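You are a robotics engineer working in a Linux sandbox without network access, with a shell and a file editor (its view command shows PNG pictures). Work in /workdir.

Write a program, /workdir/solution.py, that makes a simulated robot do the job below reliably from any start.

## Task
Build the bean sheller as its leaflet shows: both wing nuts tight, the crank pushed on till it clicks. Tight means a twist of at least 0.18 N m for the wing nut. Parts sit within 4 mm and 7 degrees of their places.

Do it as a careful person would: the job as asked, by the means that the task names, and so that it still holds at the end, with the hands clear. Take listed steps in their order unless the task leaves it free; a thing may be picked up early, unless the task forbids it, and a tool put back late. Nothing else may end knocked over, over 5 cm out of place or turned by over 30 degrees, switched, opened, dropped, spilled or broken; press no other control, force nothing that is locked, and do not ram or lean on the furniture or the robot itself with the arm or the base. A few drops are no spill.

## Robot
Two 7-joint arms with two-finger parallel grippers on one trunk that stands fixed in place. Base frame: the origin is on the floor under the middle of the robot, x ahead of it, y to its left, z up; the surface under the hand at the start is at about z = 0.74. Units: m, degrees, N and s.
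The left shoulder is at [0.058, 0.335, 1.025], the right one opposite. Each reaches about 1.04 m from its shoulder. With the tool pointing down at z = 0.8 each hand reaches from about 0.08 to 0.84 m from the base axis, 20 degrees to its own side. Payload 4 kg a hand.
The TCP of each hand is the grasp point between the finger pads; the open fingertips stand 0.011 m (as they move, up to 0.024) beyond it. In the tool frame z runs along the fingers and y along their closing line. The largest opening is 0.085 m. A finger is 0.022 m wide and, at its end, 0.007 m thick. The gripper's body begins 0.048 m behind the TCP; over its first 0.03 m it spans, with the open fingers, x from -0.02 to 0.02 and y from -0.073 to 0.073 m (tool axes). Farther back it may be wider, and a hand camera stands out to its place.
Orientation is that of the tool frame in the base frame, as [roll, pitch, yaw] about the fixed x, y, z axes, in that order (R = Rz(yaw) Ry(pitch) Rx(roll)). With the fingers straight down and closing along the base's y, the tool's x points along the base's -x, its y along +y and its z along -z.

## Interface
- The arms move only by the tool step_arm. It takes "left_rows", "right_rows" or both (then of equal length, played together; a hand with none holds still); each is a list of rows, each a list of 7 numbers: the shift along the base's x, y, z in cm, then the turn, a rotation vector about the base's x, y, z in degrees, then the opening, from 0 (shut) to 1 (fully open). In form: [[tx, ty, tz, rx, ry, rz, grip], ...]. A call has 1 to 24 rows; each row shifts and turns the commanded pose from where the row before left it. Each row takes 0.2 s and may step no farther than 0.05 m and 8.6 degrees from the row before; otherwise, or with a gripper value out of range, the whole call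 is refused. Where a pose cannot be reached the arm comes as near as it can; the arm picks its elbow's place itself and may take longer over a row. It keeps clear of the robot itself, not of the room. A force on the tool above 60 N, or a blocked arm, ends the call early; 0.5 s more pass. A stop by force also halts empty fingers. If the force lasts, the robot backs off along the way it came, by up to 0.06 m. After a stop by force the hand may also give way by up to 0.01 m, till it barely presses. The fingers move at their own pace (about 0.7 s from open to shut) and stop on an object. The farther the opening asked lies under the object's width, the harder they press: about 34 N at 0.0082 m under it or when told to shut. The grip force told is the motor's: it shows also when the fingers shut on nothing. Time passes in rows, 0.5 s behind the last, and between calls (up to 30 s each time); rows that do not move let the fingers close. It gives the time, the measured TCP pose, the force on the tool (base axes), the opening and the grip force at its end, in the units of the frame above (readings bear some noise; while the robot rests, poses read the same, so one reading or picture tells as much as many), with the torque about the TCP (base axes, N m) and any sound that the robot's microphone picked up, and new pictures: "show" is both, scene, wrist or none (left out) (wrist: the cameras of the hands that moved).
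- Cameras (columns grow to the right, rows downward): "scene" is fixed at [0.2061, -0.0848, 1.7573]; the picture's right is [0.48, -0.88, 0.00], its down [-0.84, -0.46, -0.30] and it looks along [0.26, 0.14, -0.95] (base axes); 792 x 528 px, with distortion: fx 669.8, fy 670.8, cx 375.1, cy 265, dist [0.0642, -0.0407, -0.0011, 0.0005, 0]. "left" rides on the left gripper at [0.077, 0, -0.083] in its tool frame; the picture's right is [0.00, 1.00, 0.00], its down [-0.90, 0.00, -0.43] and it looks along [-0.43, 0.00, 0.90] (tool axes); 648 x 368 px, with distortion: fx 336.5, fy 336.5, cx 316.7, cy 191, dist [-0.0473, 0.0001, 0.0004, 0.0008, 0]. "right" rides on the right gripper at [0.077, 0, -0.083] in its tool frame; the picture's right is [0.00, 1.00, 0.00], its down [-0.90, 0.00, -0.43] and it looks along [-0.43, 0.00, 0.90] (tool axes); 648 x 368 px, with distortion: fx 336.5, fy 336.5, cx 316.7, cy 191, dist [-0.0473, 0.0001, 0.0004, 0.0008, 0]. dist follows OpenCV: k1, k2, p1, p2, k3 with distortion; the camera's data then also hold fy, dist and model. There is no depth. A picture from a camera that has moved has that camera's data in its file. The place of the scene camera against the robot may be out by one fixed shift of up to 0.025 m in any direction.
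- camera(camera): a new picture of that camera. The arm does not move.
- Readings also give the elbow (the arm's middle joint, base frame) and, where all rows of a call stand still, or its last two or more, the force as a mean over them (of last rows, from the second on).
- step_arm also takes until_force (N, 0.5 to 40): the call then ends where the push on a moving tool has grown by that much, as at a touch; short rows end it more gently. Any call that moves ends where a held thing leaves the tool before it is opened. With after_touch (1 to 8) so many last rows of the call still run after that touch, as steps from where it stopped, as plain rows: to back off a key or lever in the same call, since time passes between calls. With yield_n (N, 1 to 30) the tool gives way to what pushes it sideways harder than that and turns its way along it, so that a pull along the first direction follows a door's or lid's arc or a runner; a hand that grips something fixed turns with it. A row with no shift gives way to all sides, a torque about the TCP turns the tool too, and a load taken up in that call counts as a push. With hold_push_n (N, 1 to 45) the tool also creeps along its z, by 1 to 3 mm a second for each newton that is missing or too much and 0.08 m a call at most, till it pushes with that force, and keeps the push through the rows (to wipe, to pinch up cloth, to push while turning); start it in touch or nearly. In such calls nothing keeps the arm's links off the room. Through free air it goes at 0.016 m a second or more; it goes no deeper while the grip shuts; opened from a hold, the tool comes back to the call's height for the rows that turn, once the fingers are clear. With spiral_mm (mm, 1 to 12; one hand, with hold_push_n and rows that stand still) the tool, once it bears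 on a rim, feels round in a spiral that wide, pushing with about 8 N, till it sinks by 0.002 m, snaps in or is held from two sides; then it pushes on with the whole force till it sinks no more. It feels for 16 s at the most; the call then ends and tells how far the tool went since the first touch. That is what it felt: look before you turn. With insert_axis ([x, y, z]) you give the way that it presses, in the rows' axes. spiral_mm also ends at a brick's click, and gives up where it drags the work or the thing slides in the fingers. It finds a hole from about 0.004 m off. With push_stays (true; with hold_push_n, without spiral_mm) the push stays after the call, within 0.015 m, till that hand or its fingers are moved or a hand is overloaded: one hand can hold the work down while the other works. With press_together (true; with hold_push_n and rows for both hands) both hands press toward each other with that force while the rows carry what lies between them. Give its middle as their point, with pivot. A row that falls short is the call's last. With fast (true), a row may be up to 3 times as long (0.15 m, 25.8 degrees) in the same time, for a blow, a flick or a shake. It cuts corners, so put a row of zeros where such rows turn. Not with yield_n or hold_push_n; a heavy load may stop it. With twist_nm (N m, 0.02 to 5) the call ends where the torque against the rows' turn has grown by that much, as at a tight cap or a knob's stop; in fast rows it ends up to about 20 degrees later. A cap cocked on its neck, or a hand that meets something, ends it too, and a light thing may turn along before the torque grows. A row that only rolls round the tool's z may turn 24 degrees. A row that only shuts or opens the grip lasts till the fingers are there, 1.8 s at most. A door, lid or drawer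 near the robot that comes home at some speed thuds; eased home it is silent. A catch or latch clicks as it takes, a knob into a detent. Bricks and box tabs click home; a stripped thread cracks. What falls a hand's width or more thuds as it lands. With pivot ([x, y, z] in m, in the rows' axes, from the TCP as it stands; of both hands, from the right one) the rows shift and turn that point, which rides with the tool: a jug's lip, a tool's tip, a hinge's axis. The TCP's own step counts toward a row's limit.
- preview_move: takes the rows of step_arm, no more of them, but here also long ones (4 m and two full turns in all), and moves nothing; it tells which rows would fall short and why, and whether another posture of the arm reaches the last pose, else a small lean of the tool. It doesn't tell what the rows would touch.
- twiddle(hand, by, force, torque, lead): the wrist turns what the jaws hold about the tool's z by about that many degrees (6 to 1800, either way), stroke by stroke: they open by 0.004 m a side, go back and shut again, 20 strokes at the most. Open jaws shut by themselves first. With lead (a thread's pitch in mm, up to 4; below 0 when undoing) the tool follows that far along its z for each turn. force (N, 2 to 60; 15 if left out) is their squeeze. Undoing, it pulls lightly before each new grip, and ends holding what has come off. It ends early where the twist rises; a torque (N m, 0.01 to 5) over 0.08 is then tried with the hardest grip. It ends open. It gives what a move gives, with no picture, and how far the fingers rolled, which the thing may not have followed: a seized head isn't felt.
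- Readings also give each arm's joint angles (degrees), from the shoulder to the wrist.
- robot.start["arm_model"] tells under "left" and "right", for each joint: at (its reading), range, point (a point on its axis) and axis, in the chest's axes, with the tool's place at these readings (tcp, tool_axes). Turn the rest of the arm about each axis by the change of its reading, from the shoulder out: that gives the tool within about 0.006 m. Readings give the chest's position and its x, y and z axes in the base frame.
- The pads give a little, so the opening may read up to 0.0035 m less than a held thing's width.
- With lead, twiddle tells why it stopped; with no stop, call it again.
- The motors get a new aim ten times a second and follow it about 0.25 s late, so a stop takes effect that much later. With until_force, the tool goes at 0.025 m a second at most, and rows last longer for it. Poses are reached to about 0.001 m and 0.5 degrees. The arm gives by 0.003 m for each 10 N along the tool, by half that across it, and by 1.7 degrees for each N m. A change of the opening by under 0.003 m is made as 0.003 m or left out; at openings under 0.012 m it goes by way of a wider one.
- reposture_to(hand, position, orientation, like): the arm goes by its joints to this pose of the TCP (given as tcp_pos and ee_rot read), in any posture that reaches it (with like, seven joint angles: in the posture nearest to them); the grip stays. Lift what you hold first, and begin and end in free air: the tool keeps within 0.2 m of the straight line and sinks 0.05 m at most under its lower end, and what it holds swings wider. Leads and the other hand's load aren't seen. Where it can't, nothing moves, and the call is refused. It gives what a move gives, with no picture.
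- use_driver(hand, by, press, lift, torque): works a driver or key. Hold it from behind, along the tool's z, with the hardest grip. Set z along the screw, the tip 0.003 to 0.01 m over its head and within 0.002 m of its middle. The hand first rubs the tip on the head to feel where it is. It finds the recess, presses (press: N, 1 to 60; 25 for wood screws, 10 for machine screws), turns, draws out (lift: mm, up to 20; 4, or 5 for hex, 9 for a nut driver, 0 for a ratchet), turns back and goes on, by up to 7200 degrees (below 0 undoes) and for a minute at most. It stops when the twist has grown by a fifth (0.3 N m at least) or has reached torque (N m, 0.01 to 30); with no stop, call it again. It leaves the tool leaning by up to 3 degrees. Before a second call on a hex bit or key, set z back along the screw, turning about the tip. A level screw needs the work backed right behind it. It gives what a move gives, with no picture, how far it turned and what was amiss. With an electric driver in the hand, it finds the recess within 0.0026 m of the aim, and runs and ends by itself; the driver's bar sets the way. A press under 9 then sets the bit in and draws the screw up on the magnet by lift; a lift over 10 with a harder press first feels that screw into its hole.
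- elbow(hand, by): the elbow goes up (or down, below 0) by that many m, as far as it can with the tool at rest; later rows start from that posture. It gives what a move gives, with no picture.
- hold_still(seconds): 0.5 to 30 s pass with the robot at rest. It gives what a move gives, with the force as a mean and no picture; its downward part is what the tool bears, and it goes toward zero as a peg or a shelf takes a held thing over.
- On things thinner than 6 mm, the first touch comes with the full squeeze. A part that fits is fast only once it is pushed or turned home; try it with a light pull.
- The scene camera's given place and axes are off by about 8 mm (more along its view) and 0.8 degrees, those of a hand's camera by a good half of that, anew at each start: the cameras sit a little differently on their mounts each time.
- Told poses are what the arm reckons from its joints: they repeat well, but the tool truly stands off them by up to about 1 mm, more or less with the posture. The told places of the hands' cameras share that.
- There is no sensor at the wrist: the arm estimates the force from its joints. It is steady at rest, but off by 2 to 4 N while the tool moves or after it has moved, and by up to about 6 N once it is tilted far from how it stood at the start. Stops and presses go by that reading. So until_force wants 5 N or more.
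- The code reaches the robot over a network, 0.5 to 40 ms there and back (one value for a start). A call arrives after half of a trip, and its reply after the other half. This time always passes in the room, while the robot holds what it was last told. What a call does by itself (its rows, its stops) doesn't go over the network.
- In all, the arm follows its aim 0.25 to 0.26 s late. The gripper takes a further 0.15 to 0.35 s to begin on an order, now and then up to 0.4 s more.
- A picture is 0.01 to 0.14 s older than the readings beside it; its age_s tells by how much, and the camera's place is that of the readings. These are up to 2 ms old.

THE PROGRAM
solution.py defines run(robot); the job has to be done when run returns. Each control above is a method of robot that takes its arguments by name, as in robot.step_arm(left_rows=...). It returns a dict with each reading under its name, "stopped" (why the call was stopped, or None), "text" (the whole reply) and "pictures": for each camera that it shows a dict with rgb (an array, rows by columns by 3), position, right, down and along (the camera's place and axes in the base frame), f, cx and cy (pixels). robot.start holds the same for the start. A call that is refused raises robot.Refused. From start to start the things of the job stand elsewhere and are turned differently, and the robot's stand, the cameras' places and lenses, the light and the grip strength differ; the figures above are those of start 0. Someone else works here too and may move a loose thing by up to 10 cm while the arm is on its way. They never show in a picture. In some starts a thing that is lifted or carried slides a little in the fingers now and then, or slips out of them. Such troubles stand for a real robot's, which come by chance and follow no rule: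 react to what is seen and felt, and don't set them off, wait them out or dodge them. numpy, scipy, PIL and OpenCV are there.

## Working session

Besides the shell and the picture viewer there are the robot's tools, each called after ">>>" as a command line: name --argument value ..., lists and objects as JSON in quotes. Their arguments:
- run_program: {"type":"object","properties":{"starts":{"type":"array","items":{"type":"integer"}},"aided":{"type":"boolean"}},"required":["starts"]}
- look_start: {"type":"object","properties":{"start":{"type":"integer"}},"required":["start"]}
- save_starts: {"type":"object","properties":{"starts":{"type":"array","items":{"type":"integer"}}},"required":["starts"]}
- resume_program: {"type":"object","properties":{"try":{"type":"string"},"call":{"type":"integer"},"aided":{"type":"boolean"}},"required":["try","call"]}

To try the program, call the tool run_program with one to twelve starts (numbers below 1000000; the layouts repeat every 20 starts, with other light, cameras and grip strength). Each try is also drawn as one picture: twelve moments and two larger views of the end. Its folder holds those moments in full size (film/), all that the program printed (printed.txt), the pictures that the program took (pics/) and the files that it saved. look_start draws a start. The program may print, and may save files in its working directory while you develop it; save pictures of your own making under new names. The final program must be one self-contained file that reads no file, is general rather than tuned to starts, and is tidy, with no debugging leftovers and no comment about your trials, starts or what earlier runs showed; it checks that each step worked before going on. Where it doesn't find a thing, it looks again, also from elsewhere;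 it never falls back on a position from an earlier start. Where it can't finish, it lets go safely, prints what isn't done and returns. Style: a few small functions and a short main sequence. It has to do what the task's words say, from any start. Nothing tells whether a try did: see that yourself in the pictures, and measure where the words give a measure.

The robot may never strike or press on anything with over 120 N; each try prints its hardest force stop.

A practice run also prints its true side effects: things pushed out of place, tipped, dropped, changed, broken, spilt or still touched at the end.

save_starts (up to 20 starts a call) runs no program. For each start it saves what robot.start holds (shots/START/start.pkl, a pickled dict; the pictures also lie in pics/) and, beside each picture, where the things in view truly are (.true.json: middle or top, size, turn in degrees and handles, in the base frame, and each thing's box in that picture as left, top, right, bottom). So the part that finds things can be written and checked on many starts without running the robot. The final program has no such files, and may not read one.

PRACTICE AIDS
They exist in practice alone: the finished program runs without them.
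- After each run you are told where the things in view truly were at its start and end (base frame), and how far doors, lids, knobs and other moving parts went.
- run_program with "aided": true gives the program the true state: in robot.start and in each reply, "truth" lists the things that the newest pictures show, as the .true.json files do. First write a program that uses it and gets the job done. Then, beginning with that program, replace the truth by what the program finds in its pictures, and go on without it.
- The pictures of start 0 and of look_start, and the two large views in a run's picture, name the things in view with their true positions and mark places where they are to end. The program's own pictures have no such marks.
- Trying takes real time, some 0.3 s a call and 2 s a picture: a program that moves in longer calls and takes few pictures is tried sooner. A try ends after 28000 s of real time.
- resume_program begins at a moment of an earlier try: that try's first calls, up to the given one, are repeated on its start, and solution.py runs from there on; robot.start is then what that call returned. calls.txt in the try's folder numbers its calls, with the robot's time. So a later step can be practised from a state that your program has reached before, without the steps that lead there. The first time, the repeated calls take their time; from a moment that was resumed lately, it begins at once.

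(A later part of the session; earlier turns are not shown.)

>>> run_program --starts '[70,72]' --aided true

```text
start 70: the program ran to its end; ended at 2693 s after 841 calls; force stops 0; side effects: none; picture: runs/027_start70/film.png
truly, at the start (base frame, m): side frame middle [0.623, 0.23, 0.811], turned -90.0 degrees; brass bearing middle [0.73, -0.204, 0.748], turned 31.0 degrees; white bearing middle [0.665, -0.194, 0.767], turned 107.0 degrees; black bearing middle [0.716, -0.249, 0.752], turned 89.0 degrees; red buffer middle [0.571, -0.32, 0.76], turned -158.0 degrees; side frame middle [0.623, 0.29, 0.811], turned -90.0 degrees; brass bearing middle [0.616, -0.158, 0.76], turned -58.0 degrees; white bearing middle [0.606, -0.076, 0.767], turned 110.0 degrees; black bearing middle [0.635, -0.262, 0.764], turned -115.0 degrees; red buffer middle [0.69, -0.307, 0.748], turned 91.0 degrees; black roller middle [0.527, 0.347, 0.772], turned 0.0 degrees; white roller middle [0.457, 0.336, 0.772], turned 0.0 degrees; feed chute middle [0.617, 0.361, 0.786], turned 42.0 degrees; gear guard middle [0.723, 0.394, 0.795], turned -26.0 degrees; top plate middle [0.383, 0.335, 0.765], turned -90.0 degrees; pod pan middle [0.387, 0.182, 0.765], turned -70.0 degrees
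truly, at the end (base frame, m): side frame middle [0.519, 0.16, 0.825], turned 93.0 degrees; brass bearing middle [0.518, 0.16, 0.814], turned -86.0 degrees; white bearing middle [0.665, -0.194, 0.767], turned 107.0 degrees; black bearing middle [0.716, -0.249, 0.752], turned 89.0 degrees; red buffer middle [0.571, -0.32, 0.76], turned -158.0 degrees; side frame middle [0.52, 0.036, 0.825], turned 91.0 degrees; brass bearing middle [0.52, 0.037, 0.814], turned 91.0 degrees; white bearing middle [0.606, -0.076, 0.767], turned 110.0 degrees; black bearing middle [0.635, -0.262, 0.764], turned -115.0 degrees; red buffer middle [0.69, -0.307, 0.748], turned 91.0 degrees; black roller middle [0.498, 0.316, 0.767], turned -180.0 degrees; white roller middle [0.457, 0.337, 0.772], turned 0.0 degrees; feed chute middle [0.391, 0.04, 0.786], turned -89.0 degrees; gear guard middle [0.723, 0.394, 0.795], turned -26.0 degrees; top plate middle [0.383, 0.335, 0.765], turned -90.0 degrees; pod pan middle [0.387, 0.182, 0.765], turned -70.0 degrees
snag the black roller could not be fitted
cpu 420.632215179 sim 2692.9 calls 841

start 72: the program ran to its end; ended at 4942 s after 1677 calls; force stops 0; side effects: none; picture: runs/027_start72/film.png
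truly, at the start (base frame, m): side frame middle [0.573, 0.28, 0.811], turned -90.0 degrees; brass bearing middle [0.554, -0.224, 0.76], turned 31.0 degrees; white bearing middle [0.648, -0.163, 0.755], turned 106.0 degrees; black bearing middle [0.544, -0.055, 0.764], turned 98.0 degrees; red buffer middle [0.641, -0.215, 0.748], turned -165.0 degrees; side frame middle [0.573, 0.34, 0.811], turned -90.0 degrees; brass bearing middle [0.599, -0.259, 0.76], turned 12.0 degrees; white bearing middle [0.518, -0.173, 0.767], turned -76.0 degrees; black bearing middle [0.57, -0.152, 0.764], turned 91.0 degrees; red buffer middle [0.596, -0.092, 0.76], turned -151.0 degrees; black roller middle [0.477, 0.397, 0.772], turned 0.0 degrees; white roller middle [0.407, 0.386, 0.772], turned 0.0 degrees; feed chute middle [0.65, 0.449, 0.774], turned -117.0 degrees; gear guard middle [0.73, 0.305, 0.756], turned 93.0 degrees; top plate middle [0.333, 0.385, 0.765], turned -90.0 degrees; pod pan middle [0.324, 0.144, 0.765], turned 83.0 degrees
truly, at the end (base frame, m): side frame middle [0.503, 0.028, 0.825], turned -90.0 degrees; brass bearing middle [0.503, 0.153, 0.814], turned -90.0 degrees; white bearing middle [0.503, 0.153, 0.837], turned 90.0 degrees; red buffer middle [0.503, 0.028, 0.875], turned -126.0 degrees; side frame middle [0.503, 0.153, 0.825], turned 90.0 degrees; brass bearing middle [0.503, 0.028, 0.814], turned 90.0 degrees; white bearing middle [0.503, 0.028, 0.837], turned 90.0 degrees; black bearing middle [0.503, 0.028, 0.865], turned 90.0 degrees; black roller middle [0.503, 0.105, 0.822], turned 180.0 degrees; white roller middle [0.504, 0.093, 0.853], turned 0.0 degrees; feed chute middle [0.455, 0.09, 0.8], turned -90.0 degrees; gear guard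 middle [0.73, 0.305, 0.756], turned 93.0 degrees; top plate middle [0.504, 0.091, 0.888], turned 90.0 degrees; pod pan middle [0.57, 0.091, 0.779], turned 90.0 degrees; wing nut middle [0.523, 0.152, 0.902], turned 134.0 degrees; wing nut middle [0.376, -0.215, 0.759], turned -64.0 degrees
snag the wing nut could not be fitted
cpu 754.225757114 sim 4941.5 calls 1677
```

```bash
cd /workdir/runs; sed -n '/saved survey/,$p' 027_start70/log.txt | cut -c1-175 | grep -v "base seen\|sink\|let go\|mate seen\|nudge\|before grasp\|gripped\|in hand" | head -120
```

```text
[39 177s] == saved survey
[44 196s] studied side frame 1054.61 0.35 [-0.   -0.03 -0.23] TRUE [-0.8  0.6  0.5] tilt 0 vs 0
[48 233s] studied side frame 1133.28 0.38 [-0.4  -0.09  0.1 ] TRUE [-0.6  0.7  0.6] tilt 0 vs 0
[48 233s] move side frame left 1.1 [  70.82  189.27   95.49  127.16 -127.18   -0.29] [   0.     62.    110.04  127.28 -127.28    0.  ] True side frame 60
[61 258s] INJECT side frame at [ 71. 190.  60.] v [-2. -4.  1.]
[63 260s] SNAG the side frame has left the fingers
[72 285s] base [ 0.05 -0.22 -0.32  0.04  0.03  0.05] 0.46
[78 330s] found side frame [ 70.54 190.06 -14.84   0.36  -0.17 179.94] 0.35 TRUE [-0.8  1.1  0.8] tilt 0 vs 0
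[82 368s] studied side frame 1138.8 0.38 [-0.04  0.01  0.06] TRUE [-0.7  1.1  0.6] tilt 0 vs 0
[82 368s] move side frame left 1.3 [  70.94  189.8    95.47  127.2  -127.19   -0.33] [  -0.     62.    110.04 -127.28 -127.28   -0.  ] True side frame 60
[114 436s] seated [ 0.56 -0.52 -0.66 -0.17  0.15 -0.19] 0.53 -0.55 TRUE [0.4 0.5 0.7] tilt 0 vs 0
[115 436s] == saved 0 side frame
[115 436s] move side frame left 1.8 [  70.89  249.45   95.54 -127.24 -127.19    0.13] [   0.    -62.    110.04  127.28 -127.28    0.  ] True side frame 60
[128 452s] INJECT side frame at [ 71. 249.  42.] v [-0. -1.  6.]
[130 455s] SNAG the side frame has left the fingers
[139 488s] base [ 0.11 -0.07 -0.02  0.03  0.05 -0.06] 0.46
[145 533s] found side frame [ 71.46 249.33 -14.71   0.07   0.13   0.11] 0.41 TRUE [-0.6  0.7  0.7] tilt 0 vs 0
[149 571s] studied side frame 1289.87 0.43 [-0.13  0.    0.07] TRUE [-0.3  0.7  0.2] tilt 0 vs 0
[149 571s] move side frame left 1.5 [  71.43  249.34   95.84  127.38 -126.98   -0.08] [  -0.    -62.    110.04 -127.28 -127.28   -0.  ] True side frame 60
[181 648s] seated [-0.15  0.55 -0.51  0.04  0.15  0.03] 0.51 -0.43 TRUE [0.1 0.5 0.5] tilt 0 vs 0
[182 649s] == saved 1 side frame
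[187 677s] studied brass bearing 579.74 0.38 [ 0.23 -0.01  0.38] TRUE [-0.4  1.1  0.3] tilt 0 vs 1
[191 709s] studied brass bearing 583.53 0.38 [ 0.05 -0.09  0.49] TRUE [-0.5  0.9  0.2] tilt 0 vs 1
[191 709s] move brass bearing right 7.1 [ 174.89 -241.18    4.18   87.68  156.75    0.86] [  -4.5    62.     73.41   -0.   -180.     -0.  ] True brass bearing 24
[204 731s] INJECT brass bearing at [ 178. -245.   52.] v [-8. 14.  7.]
[206 734s] SNAG the brass bearing has left the fingers
[216 760s] base [-0.38  0.25  0.02  0.   -0.03  0.12] 0.45
[222 805s] found brass bearing [ 174.36 -240.7   -26.05   -0.51   -0.65  117.63] 0.28 TRUE [0.7 0.7 0.1] tilt 0 vs 1
[226 833s] studied brass bearing 586.64 0.39 [ 0.19 -0.02  0.29] TRUE [0.2 1.7 0.2] tilt 0 vs 1
[226 833s] move brass bearing right 7.3 [ 176.69 -245.89    4.25   92.63  153.94    1.13] [ -4.5   62.    73.41 180.     0.     0.  ] True brass bearing 24
[261 896s] seated [-0.52  0.77  0.64 -0.95  0.69 -0.42] 0.34 1.01 TRUE [ 0.5  0.2 -0.6] tilt 0 vs 1
[262 896s] == saved 2 brass bearing
[262 896s] move brass bearing right 7.3 [  63.35 -199.42   14.57 -172.05  -49.87   -0.5 ] [ -0.   -62.    95.91 180.     0.     0.  ] True brass bearing 24
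[276 915s] INJECT brass bearing at [  62. -200.   10.] v [-2.  5.  7.]
[278 918s] SNAG the brass bearing has left the fingers
[288 948s] base [-0.24  0.49 -0.14 -0.    0.    0.11] 0.44
[294 993s] found brass bearing [  59.77 -194.11  -13.62   -0.28   -1.72   32.39] 0.26 TRUE [ 0.5  0.1 -0.4] tilt 0 vs 2
[298 1027s] studied brass bearing 549.43 0.37 [0.18 0.1  0.8 ] TRUE [-0.1  0.9  0.1] tilt 0 vs 2
[298 1027s] move brass bearing right 6.6 [  59.5  -195.09   14.79  172.43   51.39    2.59] [   0.    -62.     95.91   -0.   -180.     -0.  ] True brass bearing 24
[332 1096s] seated [-0.02  1.   -0.49  1.5   0.56 -0.03] 0.38 -0.03 TRUE [0.  0.  0.5] tilt 0 vs 2
[333 1097s] == saved 3 brass bearing
[338 1115s] studied black roller 628.88 0.28 [0.71 0.11 0.41] TRUE [-1.4  0.6  1.1] tilt 90 vs 0
[338 1115s] move black roller left 4.3 [ -24.61  296.53   19.38 -119.38  119.3    15.6 ] [   0.      2.13   70.44 -119.27  119.27   15.7 ] True black roller 30
[351 1136s] INJECT black roller at [-25. 296.  69.] v [  1. -15.   5.]
[353 1139s] SNAG the black roller has left the fingers
[363 1167s] base [ 0.18  0.07  0.01  0.04  0.02 -0.05] 0.45
[369 1211s] found black roller [-64.63 267.24  -1.3    0.34   0.01   2.74] 0.27 TRUE [-0.8  0.8  2.2] tilt 90 vs 39
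[373 1240s] studied black roller 587.8 0.24 [0.4  0.03 0.5 ] TRUE [-1.   1.2  1.7] tilt 90 vs 1
[373 1240s] move black roller left 0.8 [ 63.96 320.22  54.27 166.3  -68.88  -0.  ] None False feed chute 57.16
[388 1276s] set down None [-1.35 -0.21 -1.34 -0.11  0.41 -0.24] [-1.4 -0.6 -1.9]
[391 1280s] move black roller left 5.0 [ -60.73  203.92   14.36 -127.28  127.28   -0.  ] None False black roller 9.13
[402 1300s] SNAG there is no room to put the black roller down
[414 1332s] base [-0.1   0.02  0.13  0.03  0.02 -0.03] 0.45
[420 1352s] found black roller [-66.34 266.2    1.25  -0.57   0.    -0.69] 0.25 TRUE [ 0.2  0.8 -0.1] tilt 90 vs 1
[424 1389s] studied black roller 581.79 0.24 [0.17 0.07 0.03] TRUE [0.1 0.7 0.4] tilt 90 vs 0
[424 1389s] move black roller left 6.9 [ -61.88  265.28   27.34 -178.46   23.49    0.  ] None False black roller 66.4
[435 1416s] SNAG there is no room to put the black roller down
[447 1450s] base [ 0.16 -0.09  0.06  0.03  0.   -0.01] 0.45
[453 1470s] found black roller [-65.97 266.06   1.18  -0.52   0.    -0.79] 0.26 TRUE [-0.2  0.9 -0.1] tilt 90 vs 1
[457 1508s] studied black roller 587.84 0.24 [0.41 0.03 0.12] TRUE [-0.5  0.7  0.3] tilt 90 vs 0
[457 1508s] move black roller left 6.7 [ -64.73  266.1    29.56  -20.9  -158.76   -3.69] None False black roller 66.4
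[468 1542s] SNAG there is no room to put the black roller down
[480 1586s] base [ 0.06 -0.2   0.07  0.02  0.01 -0.  ] 0.45
[486 1606s] found black roller [-65.32 266.22  -1.49   0.39  -0.    -0.3 ] 0.27 TRUE [-0.7  0.8  2.4] tilt 90 vs 13
[490 1643s] studied black roller 607.43 0.25 [ 0.2  -0.01  0.1 ] TRUE [-0.8  0.7  1.9] tilt 90 vs 1
[490 1643s] move black roller left 7.2 [-65.43 203.36  14.25 127.28 127.28   0.  ] None False black roller 8.1
[501 1675s] SNAG there is no room to put the black roller down
[513 1716s] base [ 0.18  0.06 -0.04  0.02 -0.   -0.02] 0.45
[519 1736s] found black roller [-65.01 266.07  -1.71   0.6   -0.    -0.02] 0.27 TRUE [-1.   0.9  2.6] tilt 90 vs 29
[523 1766s] studied black roller 598.06 0.24 [-0.01  0.06  0.17] TRUE [-1.2  1.   2.3] tilt 90 vs 1
[523 1766s] move black roller left 7.6 [-58.3  265.14  24.73  20.9  158.76  -3.69] None False black roller 66.24
[534 1799s] SNAG there is no room to put the black roller down
[546 1822s] base [ 0.6  -0.53 -0.04  0.02  0.01 -0.03] 0.45
[552 1835s] found black roller [-65.31 267.29  -1.48   0.47   0.     0.03] 0.27 TRUE [-1.7  0.7  2.4] tilt 90 vs 2
[556 1864s] studied black roller 615.12 0.25 [-0.07 -0.   -0.05] TRUE [-2.   0.8  2.2] tilt 90 vs 0
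[556 1864s] move black roller left 8.2 [ -64.96  339.22   15.09  127.28 -127.28   -0.  ] None False black roller 8.05
[567 1888s] SNAG there is no room to put the black roller down
[579 1909s] base [ 0.37 -0.43 -0.07  0.01  0.01 -0.08] 0.45
[585 1923s] found black roller [-65.4  267.84  -1.56   0.23  -0.    -0.02] 0.27 TRUE [-1.6  1.2  2.5] tilt 90 vs 6
[589 1951s] studied black roller 609.3 0.25 [ 0.3  -0.01  0.14] TRUE [-1.9  1.3  2.1] tilt 90 vs 1
[589 1951s] move black roller left 7.7 [-59.63 191.63  14.    68.88 166.3    0.  ] None False black roller 16.0
[600 1978s] SNAG there is no room to put the black roller down
[612 1994s] base [ 0.37 -0.23 -0.09  0.01  0.   -0.1 ] 0.45
[618 2008s] found black roller [-55.87 261.31   0.7   -0.5    0.    -0.2 ] 0.29 TRUE [-1.2  0.7  0.4] tilt 90 vs 1
[622 2022s] studied black roller 640.97 0.28 [ 0.28  0.09 -0.17] TRUE [-1.5  0.8  1. ] tilt 90 vs 0
[622 2022s] move black roller left 4.4 [ -55.09  338.18   15.6  -127.28 -127.28    0.  ] None False black roller 8.14
[633 2050s] SNAG there is no room to put the black roller down
[645 2071s] base [ 0.52 -0.24 -0.25  0.01  0.   -0.06] 0.45
[651 2085s] found black roller [-54.3  261.84  -1.92   0.34   0.     0.57] 0.3 TRUE [-1.6  1.2  2.9] tilt 90 vs 3
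[655 2098s] studied black roller 650.95 0.28 [0.33 0.02 0.04] TRUE [-1.9  1.4  2.4] tilt 90 vs 1
[655 2098s] move black roller left 5.7 [ -47.36  257.56   12.36  -41.55 -155.05   -7.33] None False black roller 70.02
[666 2125s] SNAG there is no room to put the black roller down
[678 2141s] base [ 0.5  -0.56 -0.35 -0.01 -0.02 -0.09] 0.45
[684 2155s] found black roller [-54.24 261.27  -2.03   0.4    0.     0.48] 0.3 TRUE [-1.7  0.7  2.9] tilt 90 vs 2
[688 2169s] studied black roller 621.87 0.27 [0.3  0.1  0.37] TRUE [-1.8  0.8  2.4] tilt 90 vs 1
[688 2169s] move black roller left 6.7 [-49.16 235.15  14.83 166.3  -68.88   0.  ] None False black roller 48.15
[690 2188s] SNAG stopped (left hand): the arm was blocked (hand on something outside); the commanded pose is now the measured one
[701 2217s] base [-0.24 -0.49 -0.01  0.    0.    0.2 ] 0.04
[711 2264s] studied black roller 616.29 0.27 [ 0.02  0.07 -0.09] TRUE [-1.2  1.7  2.2] tilt 90 vs 1
[711 2264s] move black roller left 6.8 [ -53.8   205.3    15.2   104.09 -104.09   37.89] None False black roller 8.17
[722 2290s] SNAG there is no room to put the black roller down
[735 2322s] base [-2.29 -2.55  0.07  0.01  0.   -0.2 ] 0.05
[741 2342s] found black roller [-54.81 262.75  -3.29   2.09   0.02   1.14] 0.27 TRUE [-2.   1.3  3.8] tilt 90 vs 14
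[745 2377s] studied black roller 589.35 0.25 [-0.09  0.04  0.28] TRUE [-2.3  1.4  3.7] tilt 90 vs 2
[745 2377s] move black roller left 5.7 [ -54.1   249.68   22.94  127.28 -127.28   -0.  ] None False black roller 29.18
[756 2401s] SNAG there is no room to put the black roller down
[768 2432s] base [-0.21 -0.36 -0.02 -0.    0.    0.09] 0.04
[774 2452s] found black roller [-53.48 262.49  -1.62   0.21   0.     0.17] 0.29 TRUE [-1.5  0.5  2.6] tilt 90 vs 4
[778 2479s] studied black roller 591.76 0.26 [ 0.3   0.04 -0.02] TRUE [-1.1  0.7  2.3] tilt 90 vs 1
[778 2479s] move black roller left 5.8 [-53.82 249.32  17.58 127.28 127.28   0.  ] None False black roller 30.22
[789 2513s] SNAG there is no room to put the black roller down
[801 2553s] base [-0.22 -0.07 -0.07 -0.   -0.    0.16] 0.04
[807 2573s] found black roller [-53.91 262.18  -1.27   0.34   0.     0.19] 0.28 TRUE [-1.   0.8  2.2] tilt 90 vs 1
[811 2600s] studied black roller 623.95 0.27 [0.14 0.09 0.23] TRUE [-1.3  1.   1.9] tilt 90 vs 0
[811 2600s] move black roller left 6.7 [ -53.51  258.26   30.87  104.09 -104.09   37.89] None False black roller 24.42
[819 2624s] SNAG there is no room to put the black roller down
[832 2655s] base [-0.34 -0.44 -0.03 -0.    0.    0.05] 0.04
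[838 2675s] found black roller [-54.7  263.01   0.98  -0.36  -0.     0.1 ] 0.27 TRUE [-0.3  1.   0.1] tilt 90 vs 0
[838 2675s] FATAL the black roller could not be fitted
```

```bash
cd /workdir; ls; ls dev dev/src; wc -l dev/src/*.py
```

```text
dev
pics
runs
shots
solution.py
start0
dev:
a.txt
b.txt
build.py
c1.py
c2.py
c3.py
c4.py
c5.py
c6.py
c7.py
cal.pkl
cal0.pkl
cal1.pkl
cal2.pkl
cam.py
d1.py
d2.py
d3.py
d4.py
d5.py
d6.py
data.py
dims.py
dry.py
dry.txt
e1.py
e10.py
e11.py
e12.py
e13.py
e2.py
e3.py
e4.py
e5.py
e6.py
e7.py
e8.py
e9.py
ed.py
f1.py
f2.py
f3.py
f4.py
f5.py
f6.py
f7.py
f8.py
fd.py
found__start6.pkl
found_start20.pkl
found_start21.pkl
found_start22.pkl
found_start23.pkl
found_start24.pkl
found_start25.pkl
found_start27.pkl
found_start28.pkl
found_start29.pkl
found_start30.pkl
found_start31.pkl
found_start32.pkl
found_start33.pkl
found_start34.pkl
found_start35.pkl
found_start36.pkl
found_start37.pkl
found_start38.pkl
found_start39.pkl
g1.py
g2.py
g3.py
g4.py
h1.py
harness.py
i1.py
k1.py
k2.py
k3.py
k4.py
k5.py
k6.py
k7.py
k8.py
k9.py
leaf.pkl
lib0.py
mont.py
n1.py
n2.py
n3.py
n4.py
n5.py
off.py
p1.py
p2.py
pf.py
q1.py
r1.py
regen.txt
rep.py
s1.py
shots.py
src
src_c6
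src_c7
src_c8
t1.py
tools.py
u1.py
u2.py
u3.py
v1.py
v2.py
v3.py
z1.py
zoom.py

dev/src:
10_geom.py
20_models.py
30_view.py
35_find.py
40_kin.py
50_arm.py
60_bench.py
70_plan.py
80_steps.py
   193 dev/src/10_geom.py
   154 dev/src/20_models.py
   239 dev/src/30_view.py
   199 dev/src/35_find.py
    82 dev/src/40_kin.py
   245 dev/src/50_arm.py
   187 dev/src/60_bench.py
   248 dev/src/70_plan.py
   419 dev/src/80_steps.py
  1966 total
```

```bash
cd /workdir/dev; cat src/10_geom.py src/20_models.py
```

```text
"""Builds the bean sheller. Lengths are in mm, angles in degrees, poses are 4 x 4 matrices in the bench's frame."""
import itertools
import re
from collections import Counter, namedtuple
from contextlib import suppress
from functools import cache, cached_property

import cv2
import numpy as np
from scipy.spatial.transform import Rotation

X, Y, Z = np.eye(3)


# ---------------------------------------------------------------- poses and solids

def unit(v):
    return v / np.maximum(np.linalg.norm(v, axis=-1, keepdims=True), 1e-12)


def turn(axis, degrees):
    return cv2.Rodrigues(unit(np.asarray(axis, float)) * np.radians(degrees))[0]


def rotvec(R):
    return Rotation.from_matrix(R).as_rotvec()


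def pose(p=(0, 0, 0), R=np.eye(3)):
    T = np.eye(4)
    T[:3, :3], T[:3, 3] = R, p
    return T


def inv(T):
    return pose(-T[:3, :3].T @ T[:3, 3], T[:3, :3].T)


def apply(T, points):
    return np.asarray(points, float) @ T[:3, :3].T + T[:3, 3]


def shifted(T, by):
    return pose(T[:3, 3] + by, T[:3, :3])


def backed(T, by):
    """The tool pose T drawn back along its fingers."""
    return shifted(T, -by * T[:3, 2])


def twisted(T, twist):
    """T shifted by twist[:3] and turned about its own origin by the rotation vector twist[3:]."""
    return pose(T[:3, 3] + twist[:3], cv2.Rodrigues(np.asarray(twist[3:], float))[0] @ T[:3, :3])


def offset(A, B):
    """The twist that takes pose A to pose B."""
    return np.r_[B[:3, 3] - A[:3, 3], rotvec(B[:3, :3] @ A[:3, :3].T)]


def apart(A, B):
    twist = offset(A, B)
    return np.linalg.norm(twist[:3]), np.degrees(np.linalg.norm(twist[3:]))


class Prism:
    """A convex outline drawn out along one of the axes 0, 1, 2; the outline uses the two other axes in their order."""

    def __init__(self, outline, axis, low, high):
        outline = np.array(outline, float)
        self.n = n = len(outline)
        self.corners = np.concatenate([np.insert(outline, axis, level, axis=1) for level in (low, high)])
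        along = np.eye(3)[axis]
        sides = unit(np.cross(np.roll(self.corners[:n], -1, 0) - self.corners[:n], along))
        sides *= np.sign(np.sum(sides * (self.corners[:n] - self.corners.mean(0)), 1))[:, None]
        self.normals = np.r_[sides, [-along, along]]
        self.levels = (self.corners @ self.normals.T).max(0)

    def edges(self):
        """Each edge's ends, the normals of its two faces, and whether it only stands for a smooth surface."""
        n, c, m = self.n, self.corners, self.normals
        for i in range(n):
            j = (i + 1) % n
            yield c[i], c[j], m[i], m[n], False
            yield c[n + i], c[n + j], m[i], m[n + 1], False
            yield c[i], c[n + i], m[i - 1 if i else n - 1], m[i], m[i - 1 if i else n - 1] @ m[i] > 0.9


def box(x0, x1, y0, y1, z0, z1):
    (x0, x1), (y0, y1), (z0, z1) = sorted((x0, x1)), sorted((y0, y1)), sorted((z0, z1))
    return Prism([(x0, y0), (x1, y0), (x1, y1), (x0, y1)], 2, z0, z1)


def circle(radius, centre=(0, 0), n=20):
    angles = np.arange(n) * 2 * np.pi / n
    return np.c_[np.cos(angles), np.sin(angles)] * radius * 1.006 + centre


def rod(radius, axis, low, high, centre=(0, 0)):
    return Prism(circle(radius, centre), axis, min(low, high), max(low, high))


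def fence(x, y, wall, z0, z1, at=(0, 0)):
    """Four walls round an opening of half sizes x and y."""
    u, v = at
    return [piece for s in (-1, 1) for piece in (box(u + s * x, u + s * (x + wall), v - y - wall, v + y + wall, z0, z1),
                                                  box(u - x, u + x, v + s * y, v + s * (y + wall), z0, z1))]


def hole(radius, axis, level, facing, centre=(0, 0)):
    """The rim of a bore in a face, as edges that are only drawn."""
    rim = np.insert(circle(radius, centre), axis, level, axis=1)
    return [(a, b, np.eye(3)[axis] * facing, np.eye(3)[axis] * facing, False) for a, b in zip(rim, np.roll(rim, -1, 0))]


class Shape:
    """A union of prisms, with points sampled along its true edges."""

    def __init__(self, pieces, marks=(), spacing=1.5):
        self.pieces, self.marks, self.spacing = pieces, marks, spacing
        self.normals = np.concatenate([p.normals for p in pieces]).astype(np.float32)
        self.levels = np.concatenate([p.levels for p in pieces]).astype(np.float32)
        self.first = np.cumsum([0] + [len(p.levels) for p in pieces[:-1]])
        self.corners = np.concatenate([p.corners for p in pieces])
        self.starts = np.cumsum([len(p.corners) for p in pieces[:-1]], dtype=int)
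        self.low, self.high = self.corners.min(0), self.corners.max(0)
        self.centre, self.half = (self.low + self.high) / 2, (self.high - self.low) / 2
        self.radius = np.linalg.norm(self.corners - self.centre, axis=1).max()

    def distance(self, points):
        """A lower bound of each point's distance from the surface; below 0 inside."""
        heights = self.normals @ points.T.astype(np.float32) - self.levels[:, None]
        return np.min([h.max(0) for h in np.split(heights, self.first[1:])], axis=0)

    def hides(self, points, eye):
        """Which points this shape hides from the eye."""
        points = points.astype(np.float32)
        slack = (self.levels - np.float32(0.12))[:, None] - self.normals @ points.T
        rate = self.normals @ (eye.astype(np.float32) - points).T
        t = slack / np.where(np.abs(rate) < 1e-6, np.float32(1e-6), rate)
        enter, leave = np.where(rate <= -1e-6, t, 0), np.where(rate <= -1e-6, 1, t)
        pieces = zip(np.split(enter, self.first[1:]), np.split(leave, self.first[1:]))
        return np.any([a.max(0) < b.min(0) for a, b in pieces], axis=0)

    def _sampled(self, edges):
        rows = []
        for a, b, m1, m2, smooth in edges:
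            count = max(1, round(np.linalg.norm(b - a) / self.spacing))
            rows += [np.r_[a + (b - a) * (i + 0.5) / count, unit(b - a), m1, m2, smooth] for i in range(count)]
        return np.array(rows).reshape(-1, 13)

    @cached_property
    def lines(self):
        """Rows of point, tangent, both face normals and a smoothness flag; seams and buried edges are left out."""
        rows = self._sampled(edge for piece in self.pieces for edge in piece.edges())
        u = rows[:, 6:9]
        v = np.cross(rows[:, 3:6], u)
        angles = np.radians(np.arange(22.5, 360, 45))
        inside = sum(self.distance(rows[:, :3] + 0.2 * (u * np.cos(a) + v * np.sin(a))) < 0 for a in angles)
        keep = np.where(rows[:, 12] > 0, inside <= 5, (inside != 4) & (inside < 8))
        return np.r_[rows[keep], self._sampled(self.marks)]

    @cached_property
    def probes(self):
        """Points along all edges, close enough together to notice a collision."""
        ends = [(a, b) for piece in self.pieces for a, b, *_ in piece.edges()]
        return np.concatenate([np.linspace(a, b, 1 + int(np.linalg.norm(b - a) / (2.5 * self.spacing)), endpoint=False)
                               for a, b in ends] + [self.corners])

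    def nearest(self, points, limit):
        """The least distance of the points from the shape, up to the limit."""
        points = points[np.all((points > self.low - limit) & (points < self.high + limit), axis=1)]
        return min(limit, self.distance(points).min()) if len(points) else limit


def bounds(solids):
    """The middles and the half sizes of upright boxes round a list of (shape, pose)."""
    poses, centres, halves = map(np.array, zip(*[(T, shape.centre, shape.half) for shape, T in solids]))
    return np.einsum("nij,nj->ni", poses[:, :3, :3], centres) + poses[:, :3, 3], np.einsum("nij,nj->ni", np.abs(poses[:, :3, :3]), halves)


def clearance(movers, solids, limit):
    """The least gap between two lists of (shape, pose), up to the limit."""
    (p, a), (q, b) = bounds(movers), bounds(solids)
    for i, j in np.argwhere(np.all(np.abs(p[:, None] - q) < a[:, None] + b + limit, axis=2)):
        (mover, Ta), (solid, Tb) = movers[i], solids[j]
        if limit > 0:
            T = inv(Tb) @ Ta
            limit = solid.nearest(apply(T, mover.probes), limit)
        if limit > 0:
            limit = mover.nearest(apply(inv(T), solid.probes), limit)
    return limit


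# ---------------------------------------------------------------- the bench, the hand and the parts
# The bench's frame has its origin on top of the sheller's base, midway between the side frames.

BOTH = (-1, 1)
FIRST_GUESS = (530, 0, 766)
TABLE, MAT = -26, -14
MAT_X, MAT_Y = (-214, 123), (-403, 432.5)
STUDS = [(20, 62), (-20, -62)]
STUD_TOP, THREAD_TOP, PLATE_TOP = 139.5, 132.5, 126


def rounded(u0, u1, v0, v1, radius):
    corners = [(u1 - radius, v1 - radius), (u0 + radius, v1 - radius), (u0 + radius, v0 + radius), (u1 - radius, v0 + radius)]
    return [(u + radius * np.cos(a), v + radius * np.sin(a))
            for k, (u, v) in enumerate(corners) for a in np.radians(90 * k + np.arange(11.25, 90, 22.5))]


BASE = Shape([Prism(rounded(-74.3, 101, MAT, 0, 2), 1, -82.7, 122.9), Prism(rounded(-83.9, 124.1, MAT, 0, 2), 0, -73.1, 99.8),
              *(rod(2.7, 2, 0, STUD_TOP, at) for at in STUDS), *(rod(2.5, 2, 0, 12.7, (-x, y)) for x, y in STUDS),
              *fence(22.7, 11, 3.8, 0, 11.7, (0, 103.8)), *fence(28, 46, 3.8, 0, 5.6, (66, 0)),
              *fence(7.7, 7.7, 3.9, 0, 17.7, (-51.9, 0))], spacing=2.5)
BOARD = Shape([box(-254, 530, -700, 700, TABLE - 40, TABLE), box(*MAT_X, *MAT_Y, TABLE, MAT)], spacing=4)
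STANDS = Shape([*(box(x + s * 4.7, x + s * 10.3, y - 4, y + 4, MAT, 8) for x in (-25, -95) for y in (233, 357) for s in BOTH),
                *(box(-200, -140, y - 4, y + 4, MAT, -6) for y in (255, 335)),
                *fence(22.7, 10.7, 4, MAT, -5, (70, 317)), *fence(7.6, 7.6, 4, MAT, 3, (70, 395))])
ROOM = Shape([box(-900, 600, -900, -700, -700, 1200), box(-900, 130, -700, -630, 390, 430),
              box(530, 700, -900, 900, -700, 1200), box(460, 530, -500, 900, 390, 430)], spacing=40)
SHEET = Shape([Prism([(0, 0), (1, 0), (140.5, 262), (139.5, 262)], 1, -210, 210), box(1, 185, -210, 210, 0, 1)], spacing=6)
EASEL = Shape([Prism([(0, 0), (9, 0), (148, 263), (139, 263)], 1, -210, 210), box(0, 185, -210, 210, -8, 1)], spacing=4)
PRINT = Shape(SHEET.pieces[:1])
HALO = Shape([box(-120, 120, -120, 120, -150, 0)], spacing=40)
SHELLER = Shape([box(-32, 32, -100, 116, 0, 146), box(-85, 101, -85, 125, MAT, 70)])
UNSEEN = Shape([box(-250, 260, -480, 480, TABLE, STUD_TOP)], spacing=100)

DOWN = np.diag([-1.0, 1, -1])
WIDEST = 85
CAMERA = pose((77, 0, -83), turn(Y, -25.52) @ np.array([Y, -X, Z]).T)
HAND = Shape([Prism([(-25, -48), (25, -48), (43, -80), (43, -102), (-43, -102), (-43, -80)], 0, -20, 20), rod(39, 2, -215, -98),
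              Prism([(87, -81), (98, -105), (75, -116), (63, -92)], 1, -13, 13), box(35, 70, -7, 7, -126, -102),
              box(-56, -31, -17, 17, -121, -82), box(35, 79, -47, 47, -170, -134)], spacing=2.5)


def tip_reach(opening):
    """How far the fingertips stand beyond the TCP."""
    return np.sqrt(57.15 ** 2 - (37.6 - (WIDEST - opening) / 2) ** 2) - 32.3


@cache
def pads(opening):
    tip = tip_reach(opening)
    outline = [(-10.85, tip - 37.2), (10.85, tip - 37.2), (10.85, tip - 3), (7.85, tip), (-7.85, tip), (-10.85, tip - 3)]
    return Shape([Prism(outline, 1, *sorted((s * opening / 2, s * (opening / 2 + 6.7)))) for s in BOTH], spacing=1)


OPEN_PADS = [Shape([pad], [(*(np.array([10.85, s * 43.95, z]) for z in (-26, 8)), X, X, False)], 1) for pad, s in zip(pads(WIDEST).pieces, BOTH)]


@cache
def fingers(opening):
    tip, y = tip_reach(opening), opening / 2
    links = [(y + 1, tip - 38), (y + 14, tip - 38), (y + 33, tip - 45), (63 + y / 4, -68), (63 + y / 4, -92), (7, -82)]
    return Shape([*pads(opening).pieces, *(box(-7.5, 7.5, s * (y + 7), s * (y + 13.5), tip - 40, tip - 6) for s in BOTH),
                  *(Prism([(s * u, v) for u, v in links], 0, -18, 18) for s in BOTH)], spacing=1.2)


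def bearing(height, groove_below, groove_above, *more):
    return Shape([box(-4.5, 4.5, -12, 12, groove_below, height - groove_above), *more,
                  *(box(s * 4.5, s * 10.1, -12, 12, 0, height) for s in BOTH),
                  *(box(s * 10.1, s * 13.9, t * 8.8, t * 12, 0, height) for s in BOTH for t in BOTH)], spacing=1.2)


def roller(shaft_end):
    return Shape([rod(15, 1, -32, 32), rod(4, 1, shaft_end, 102), rod(16.2, 1, 92, 100),
                  *(rod(6.8, 1, s * 45.5, s * 49) for s in BOTH)], spacing=2)


def bores(radius, height, centres):
    return [edge for at in centres for edge in hole(radius, 2, 0, -1, at) + hole(radius, 2, height, 1, at)]


def half_turns(*axes):
    turns = [pose()]
    for axis, centre in axes:
        turns += [pose(centre) @ pose(R=turn(axis, 180)) @ pose(-np.array(centre)) @ T for T in turns]
    return turns


class Kind:
    """A sort of part.

    tint, tinted: its colour and the pieces that have it.   rests: which way may be up when it lies loose.
    grips: (point, closing axis, width, cost).   flips, round_about: the turns that leave it as it is.
    perch: how high above the mat its stand holds it.   fall: how far above its seat it may be let go.
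    squashed: its shape between the fingers, if it is soft.
    """

    def __init__(self, name, shape, tint, rests, grips, flips=(pose(),), round_about=None, tinted=slice(None), perch=0, fall=0,
                 squashed=None):
        self.held = squashed or shape
        self.name, self.shape, self.tint, self.rests, self.grips = name, shape, tint, unit(np.array(rests, float)), grips
        self.flips, self.round_about, self.patch, self.perch, self.fall = flips, round_about, Shape(shape.pieces[tinted]), perch, fall
        rolls = [pose()] if round_about is None else [pose(R=turn(round_about, a)) for a in range(0, 360, 30)]
        self.alike = [flip @ roll for flip in flips for roll in rolls]

    def period(self, up):
        """The least turn about this direction that leaves the part as it is."""
        return 360 / sum(T[:3, :3] @ up @ up > 0.99 for T in self.alike)


HALF_TURN = half_turns((Z, (0, 0, 0)))
FRAME = Kind("side frame",
             Shape([*(box(s * 11, s * 30, -8, 8, *z) for z in ((117, 118), (0, 117)) for s in BOTH), box(-11, 11, -8, 8, 0, 40)],
                   bores(3.6, 118, [(-20, 0), (20, 0)]), 2), "steel", [Z],
             [((0, 0, 100), X, 60, 0), ((0, 0, 60), X, 60, 2), ((0, 4, 75), X, 60, 3), ((20, 0, 90), Y, 16, 6), ((15, 0, 25), Y, 16, 6)],
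             HALF_TURN, tinted=slice(2))
BRASS = Kind("brass bearing", bearing(16, 0, 4), "yellow", [Z, -Z, X, Y],
             [((0, 0, 10), Y, 24, 0), ((0, 0, 8), X, 28, 6), ((0, 0, 8), Z, 16, 6), ((0, 0, 16), Y, 24, 9), ((0, 0, 16), X, 28, 10)],
             HALF_TURN, fall=36)
WHITE = Kind("white bearing", bearing(31, 4, 4), "white", [Z, X, Y],
             [((0, 0, 27), Y, 24, 0), ((0, 0, 18), Y, 24, 1), ((0, 0, 15.5), X, 28, 6), ((0, 0, 15.5), Z, 31, 6)],
             half_turns((Z, (0, 0, 0)), (X, (0, 0, 15.5))), fall=24)
BLACK = Kind("black bearing", bearing(13, 4, 0, rod(2.7, 2, 13, 24)), "black", [Z, X, Y, X - Z, 1.2 * Y - Z],
             [((0, 0, 11), Y, 24, 0), ((0, 0, 7), X, 28, 6), *(((0, 0, 24), turn(Z, a) @ X, 5.4, 9) for a in range(0, 180, 45))],
             HALF_TURN, fall=15)
BUFFER = Kind("red buffer", Shape([rod(8.2, 2, 0, 16)], bores(3.5, 16, [(0, 0)]), 1.2), "red", [Z, X],
              [((0, 0, 16), X, 16, 0), ((0, 0, 8), X, 16, 1)], half_turns((X, (0, 0, 8))), Z, fall=6,
              squashed=Shape([Prism(circle(1) * (6.9, 7.9), 2, 0, 16)], bores(3.4, 16, [(0, 0)]), 1.2))
BLACK_ROLLER = Kind("black roller", roller(-78), "black", [Z], [((0, 6, 0), X, 30, 0)], round_about=Y, tinted=slice(1), perch=4)
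WHITE_ROLLER = Kind("white roller", roller(-100), "white", [Z], [((0, 6, 0), X, 30, 0)], round_about=Y, tinted=slice(1), perch=4)
PAN = Kind("pod pan", Shape([box(-23.6, 23.6, -41.6, 41.6, 0, 1), *(box(s * 25.8, s * 27, -41, 41, 2, 26) for s in BOTH),
                             *(box(-23, 23, s * 43.8, s * 45, 2, 26) for s in BOTH)], spacing=2), "steel", [Z],
           [((0, 0, 14), X, 54, 0), ((25.5, 0, 14), X, 3, 1), ((0, 43.5, 14), Y, 3, 3)], HALF_TURN)
CHUTE = Kind("feed chute", Shape([box(-25, 33.5, -28, 28, 53, 55.5), box(-25, -22.5, -25.5, 25.5, 55.5, 62),
                                  *(box(-25, 33.5, s * 25.5, s * 28, 55.5, 69) for s in BOTH), box(-7, 7, -7, 7, 0, 53)], spacing=2),
             "yellow", [Z, -Z, *(axis * s + 0.4 * Z for axis in (X, Y) for s in BOTH)],
             [((0, 0, 62), Y, 56, 0), ((-10, 0, 62), Y, 56, 1), *(((4.25, s * 24, 57), X, 58.5, 3) for s in BOTH),
              ((0, 0, 20), X, 14, 4), ((0, 0, 20), Y, 14, 4)], tinted=slice(4))
PLATE = Kind("top plate", Shape([box(-28, 28, -74, 74, 0, 8)], bores(3.75, 8, STUDS), 2), "green", [Z], [((0, 0, 6), X, 56, 0)], HALF_TURN,
             perch=9)
WING = [(6, 1), (16.8, 7.2), (17.6, 19.2), (11, 19.2), (6, 9.2)]
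NUT = Kind("wing nut", Shape([rod(7.4, 2, 0, 9.6), *(Prism(np.multiply(WING, (s, 1)), 1, -1.6, 1.6) for s in BOTH)], bores(3.4, 9.6, [(0, 0)]), 1),
           "steel", [Y, Y - 0.3 * X, Y + 0.3 * X, Y - 0.6 * Z, Z],
           [((0, 0, 15), X, 35.3, 0), ((0, 0, 9.4), Z, 19, 8)], HALF_TURN, fall=3)
GUARD = Kind("gear guard", Shape([box(-21.7, 21.7, -9.8, 9.8, 0, 12), box(-21.7, 21.7, 6.7, 9.8, 12, 110.8),
                                  box(-21.7, 21.7, -15.8, 6.7, 108.7, 110.8),
                                  *(box(s * 19.6, s * 21.7, -15.8, 6.7, 40.3, 108.7) for s in BOTH)], spacing=2),
             "red", [Z, X, -X, Y, -Y], [((0, -2, 98), X, 44, 0), *(((s * 14, -3, 103), Y, 26, 6) for s in BOTH)])
CRANK = Kind("crank", Shape([rod(9.7, 1, -21.8, 0), box(-54.5, 0, -21.6, -15.8, -6.3, 6.3), rod(9.9, 1, -58.5, -21.6, (-50, 0))],
                            hole(4.5, 1, 0, 1)), "green", [Z, -Z], [], tinted=slice(2))
KIT = [PLATE, GUARD, CHUTE, CRANK, WHITE_ROLLER, BLACK_ROLLER, PAN, FRAME, FRAME, BUFFER, BUFFER, BRASS, BRASS, BLACK, BLACK, WHITE, WHITE, NUT, NUT]
LOOKS = {kind: [kind] for kind in KIT} | {FRAME: [FRAME, Kind("fallen frame", FRAME.shape, "steel", [Y, X], [], HALF_TURN)]}
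LEAFLET = Kind("leaflet", SHEET, "steel", [Z], [])
```

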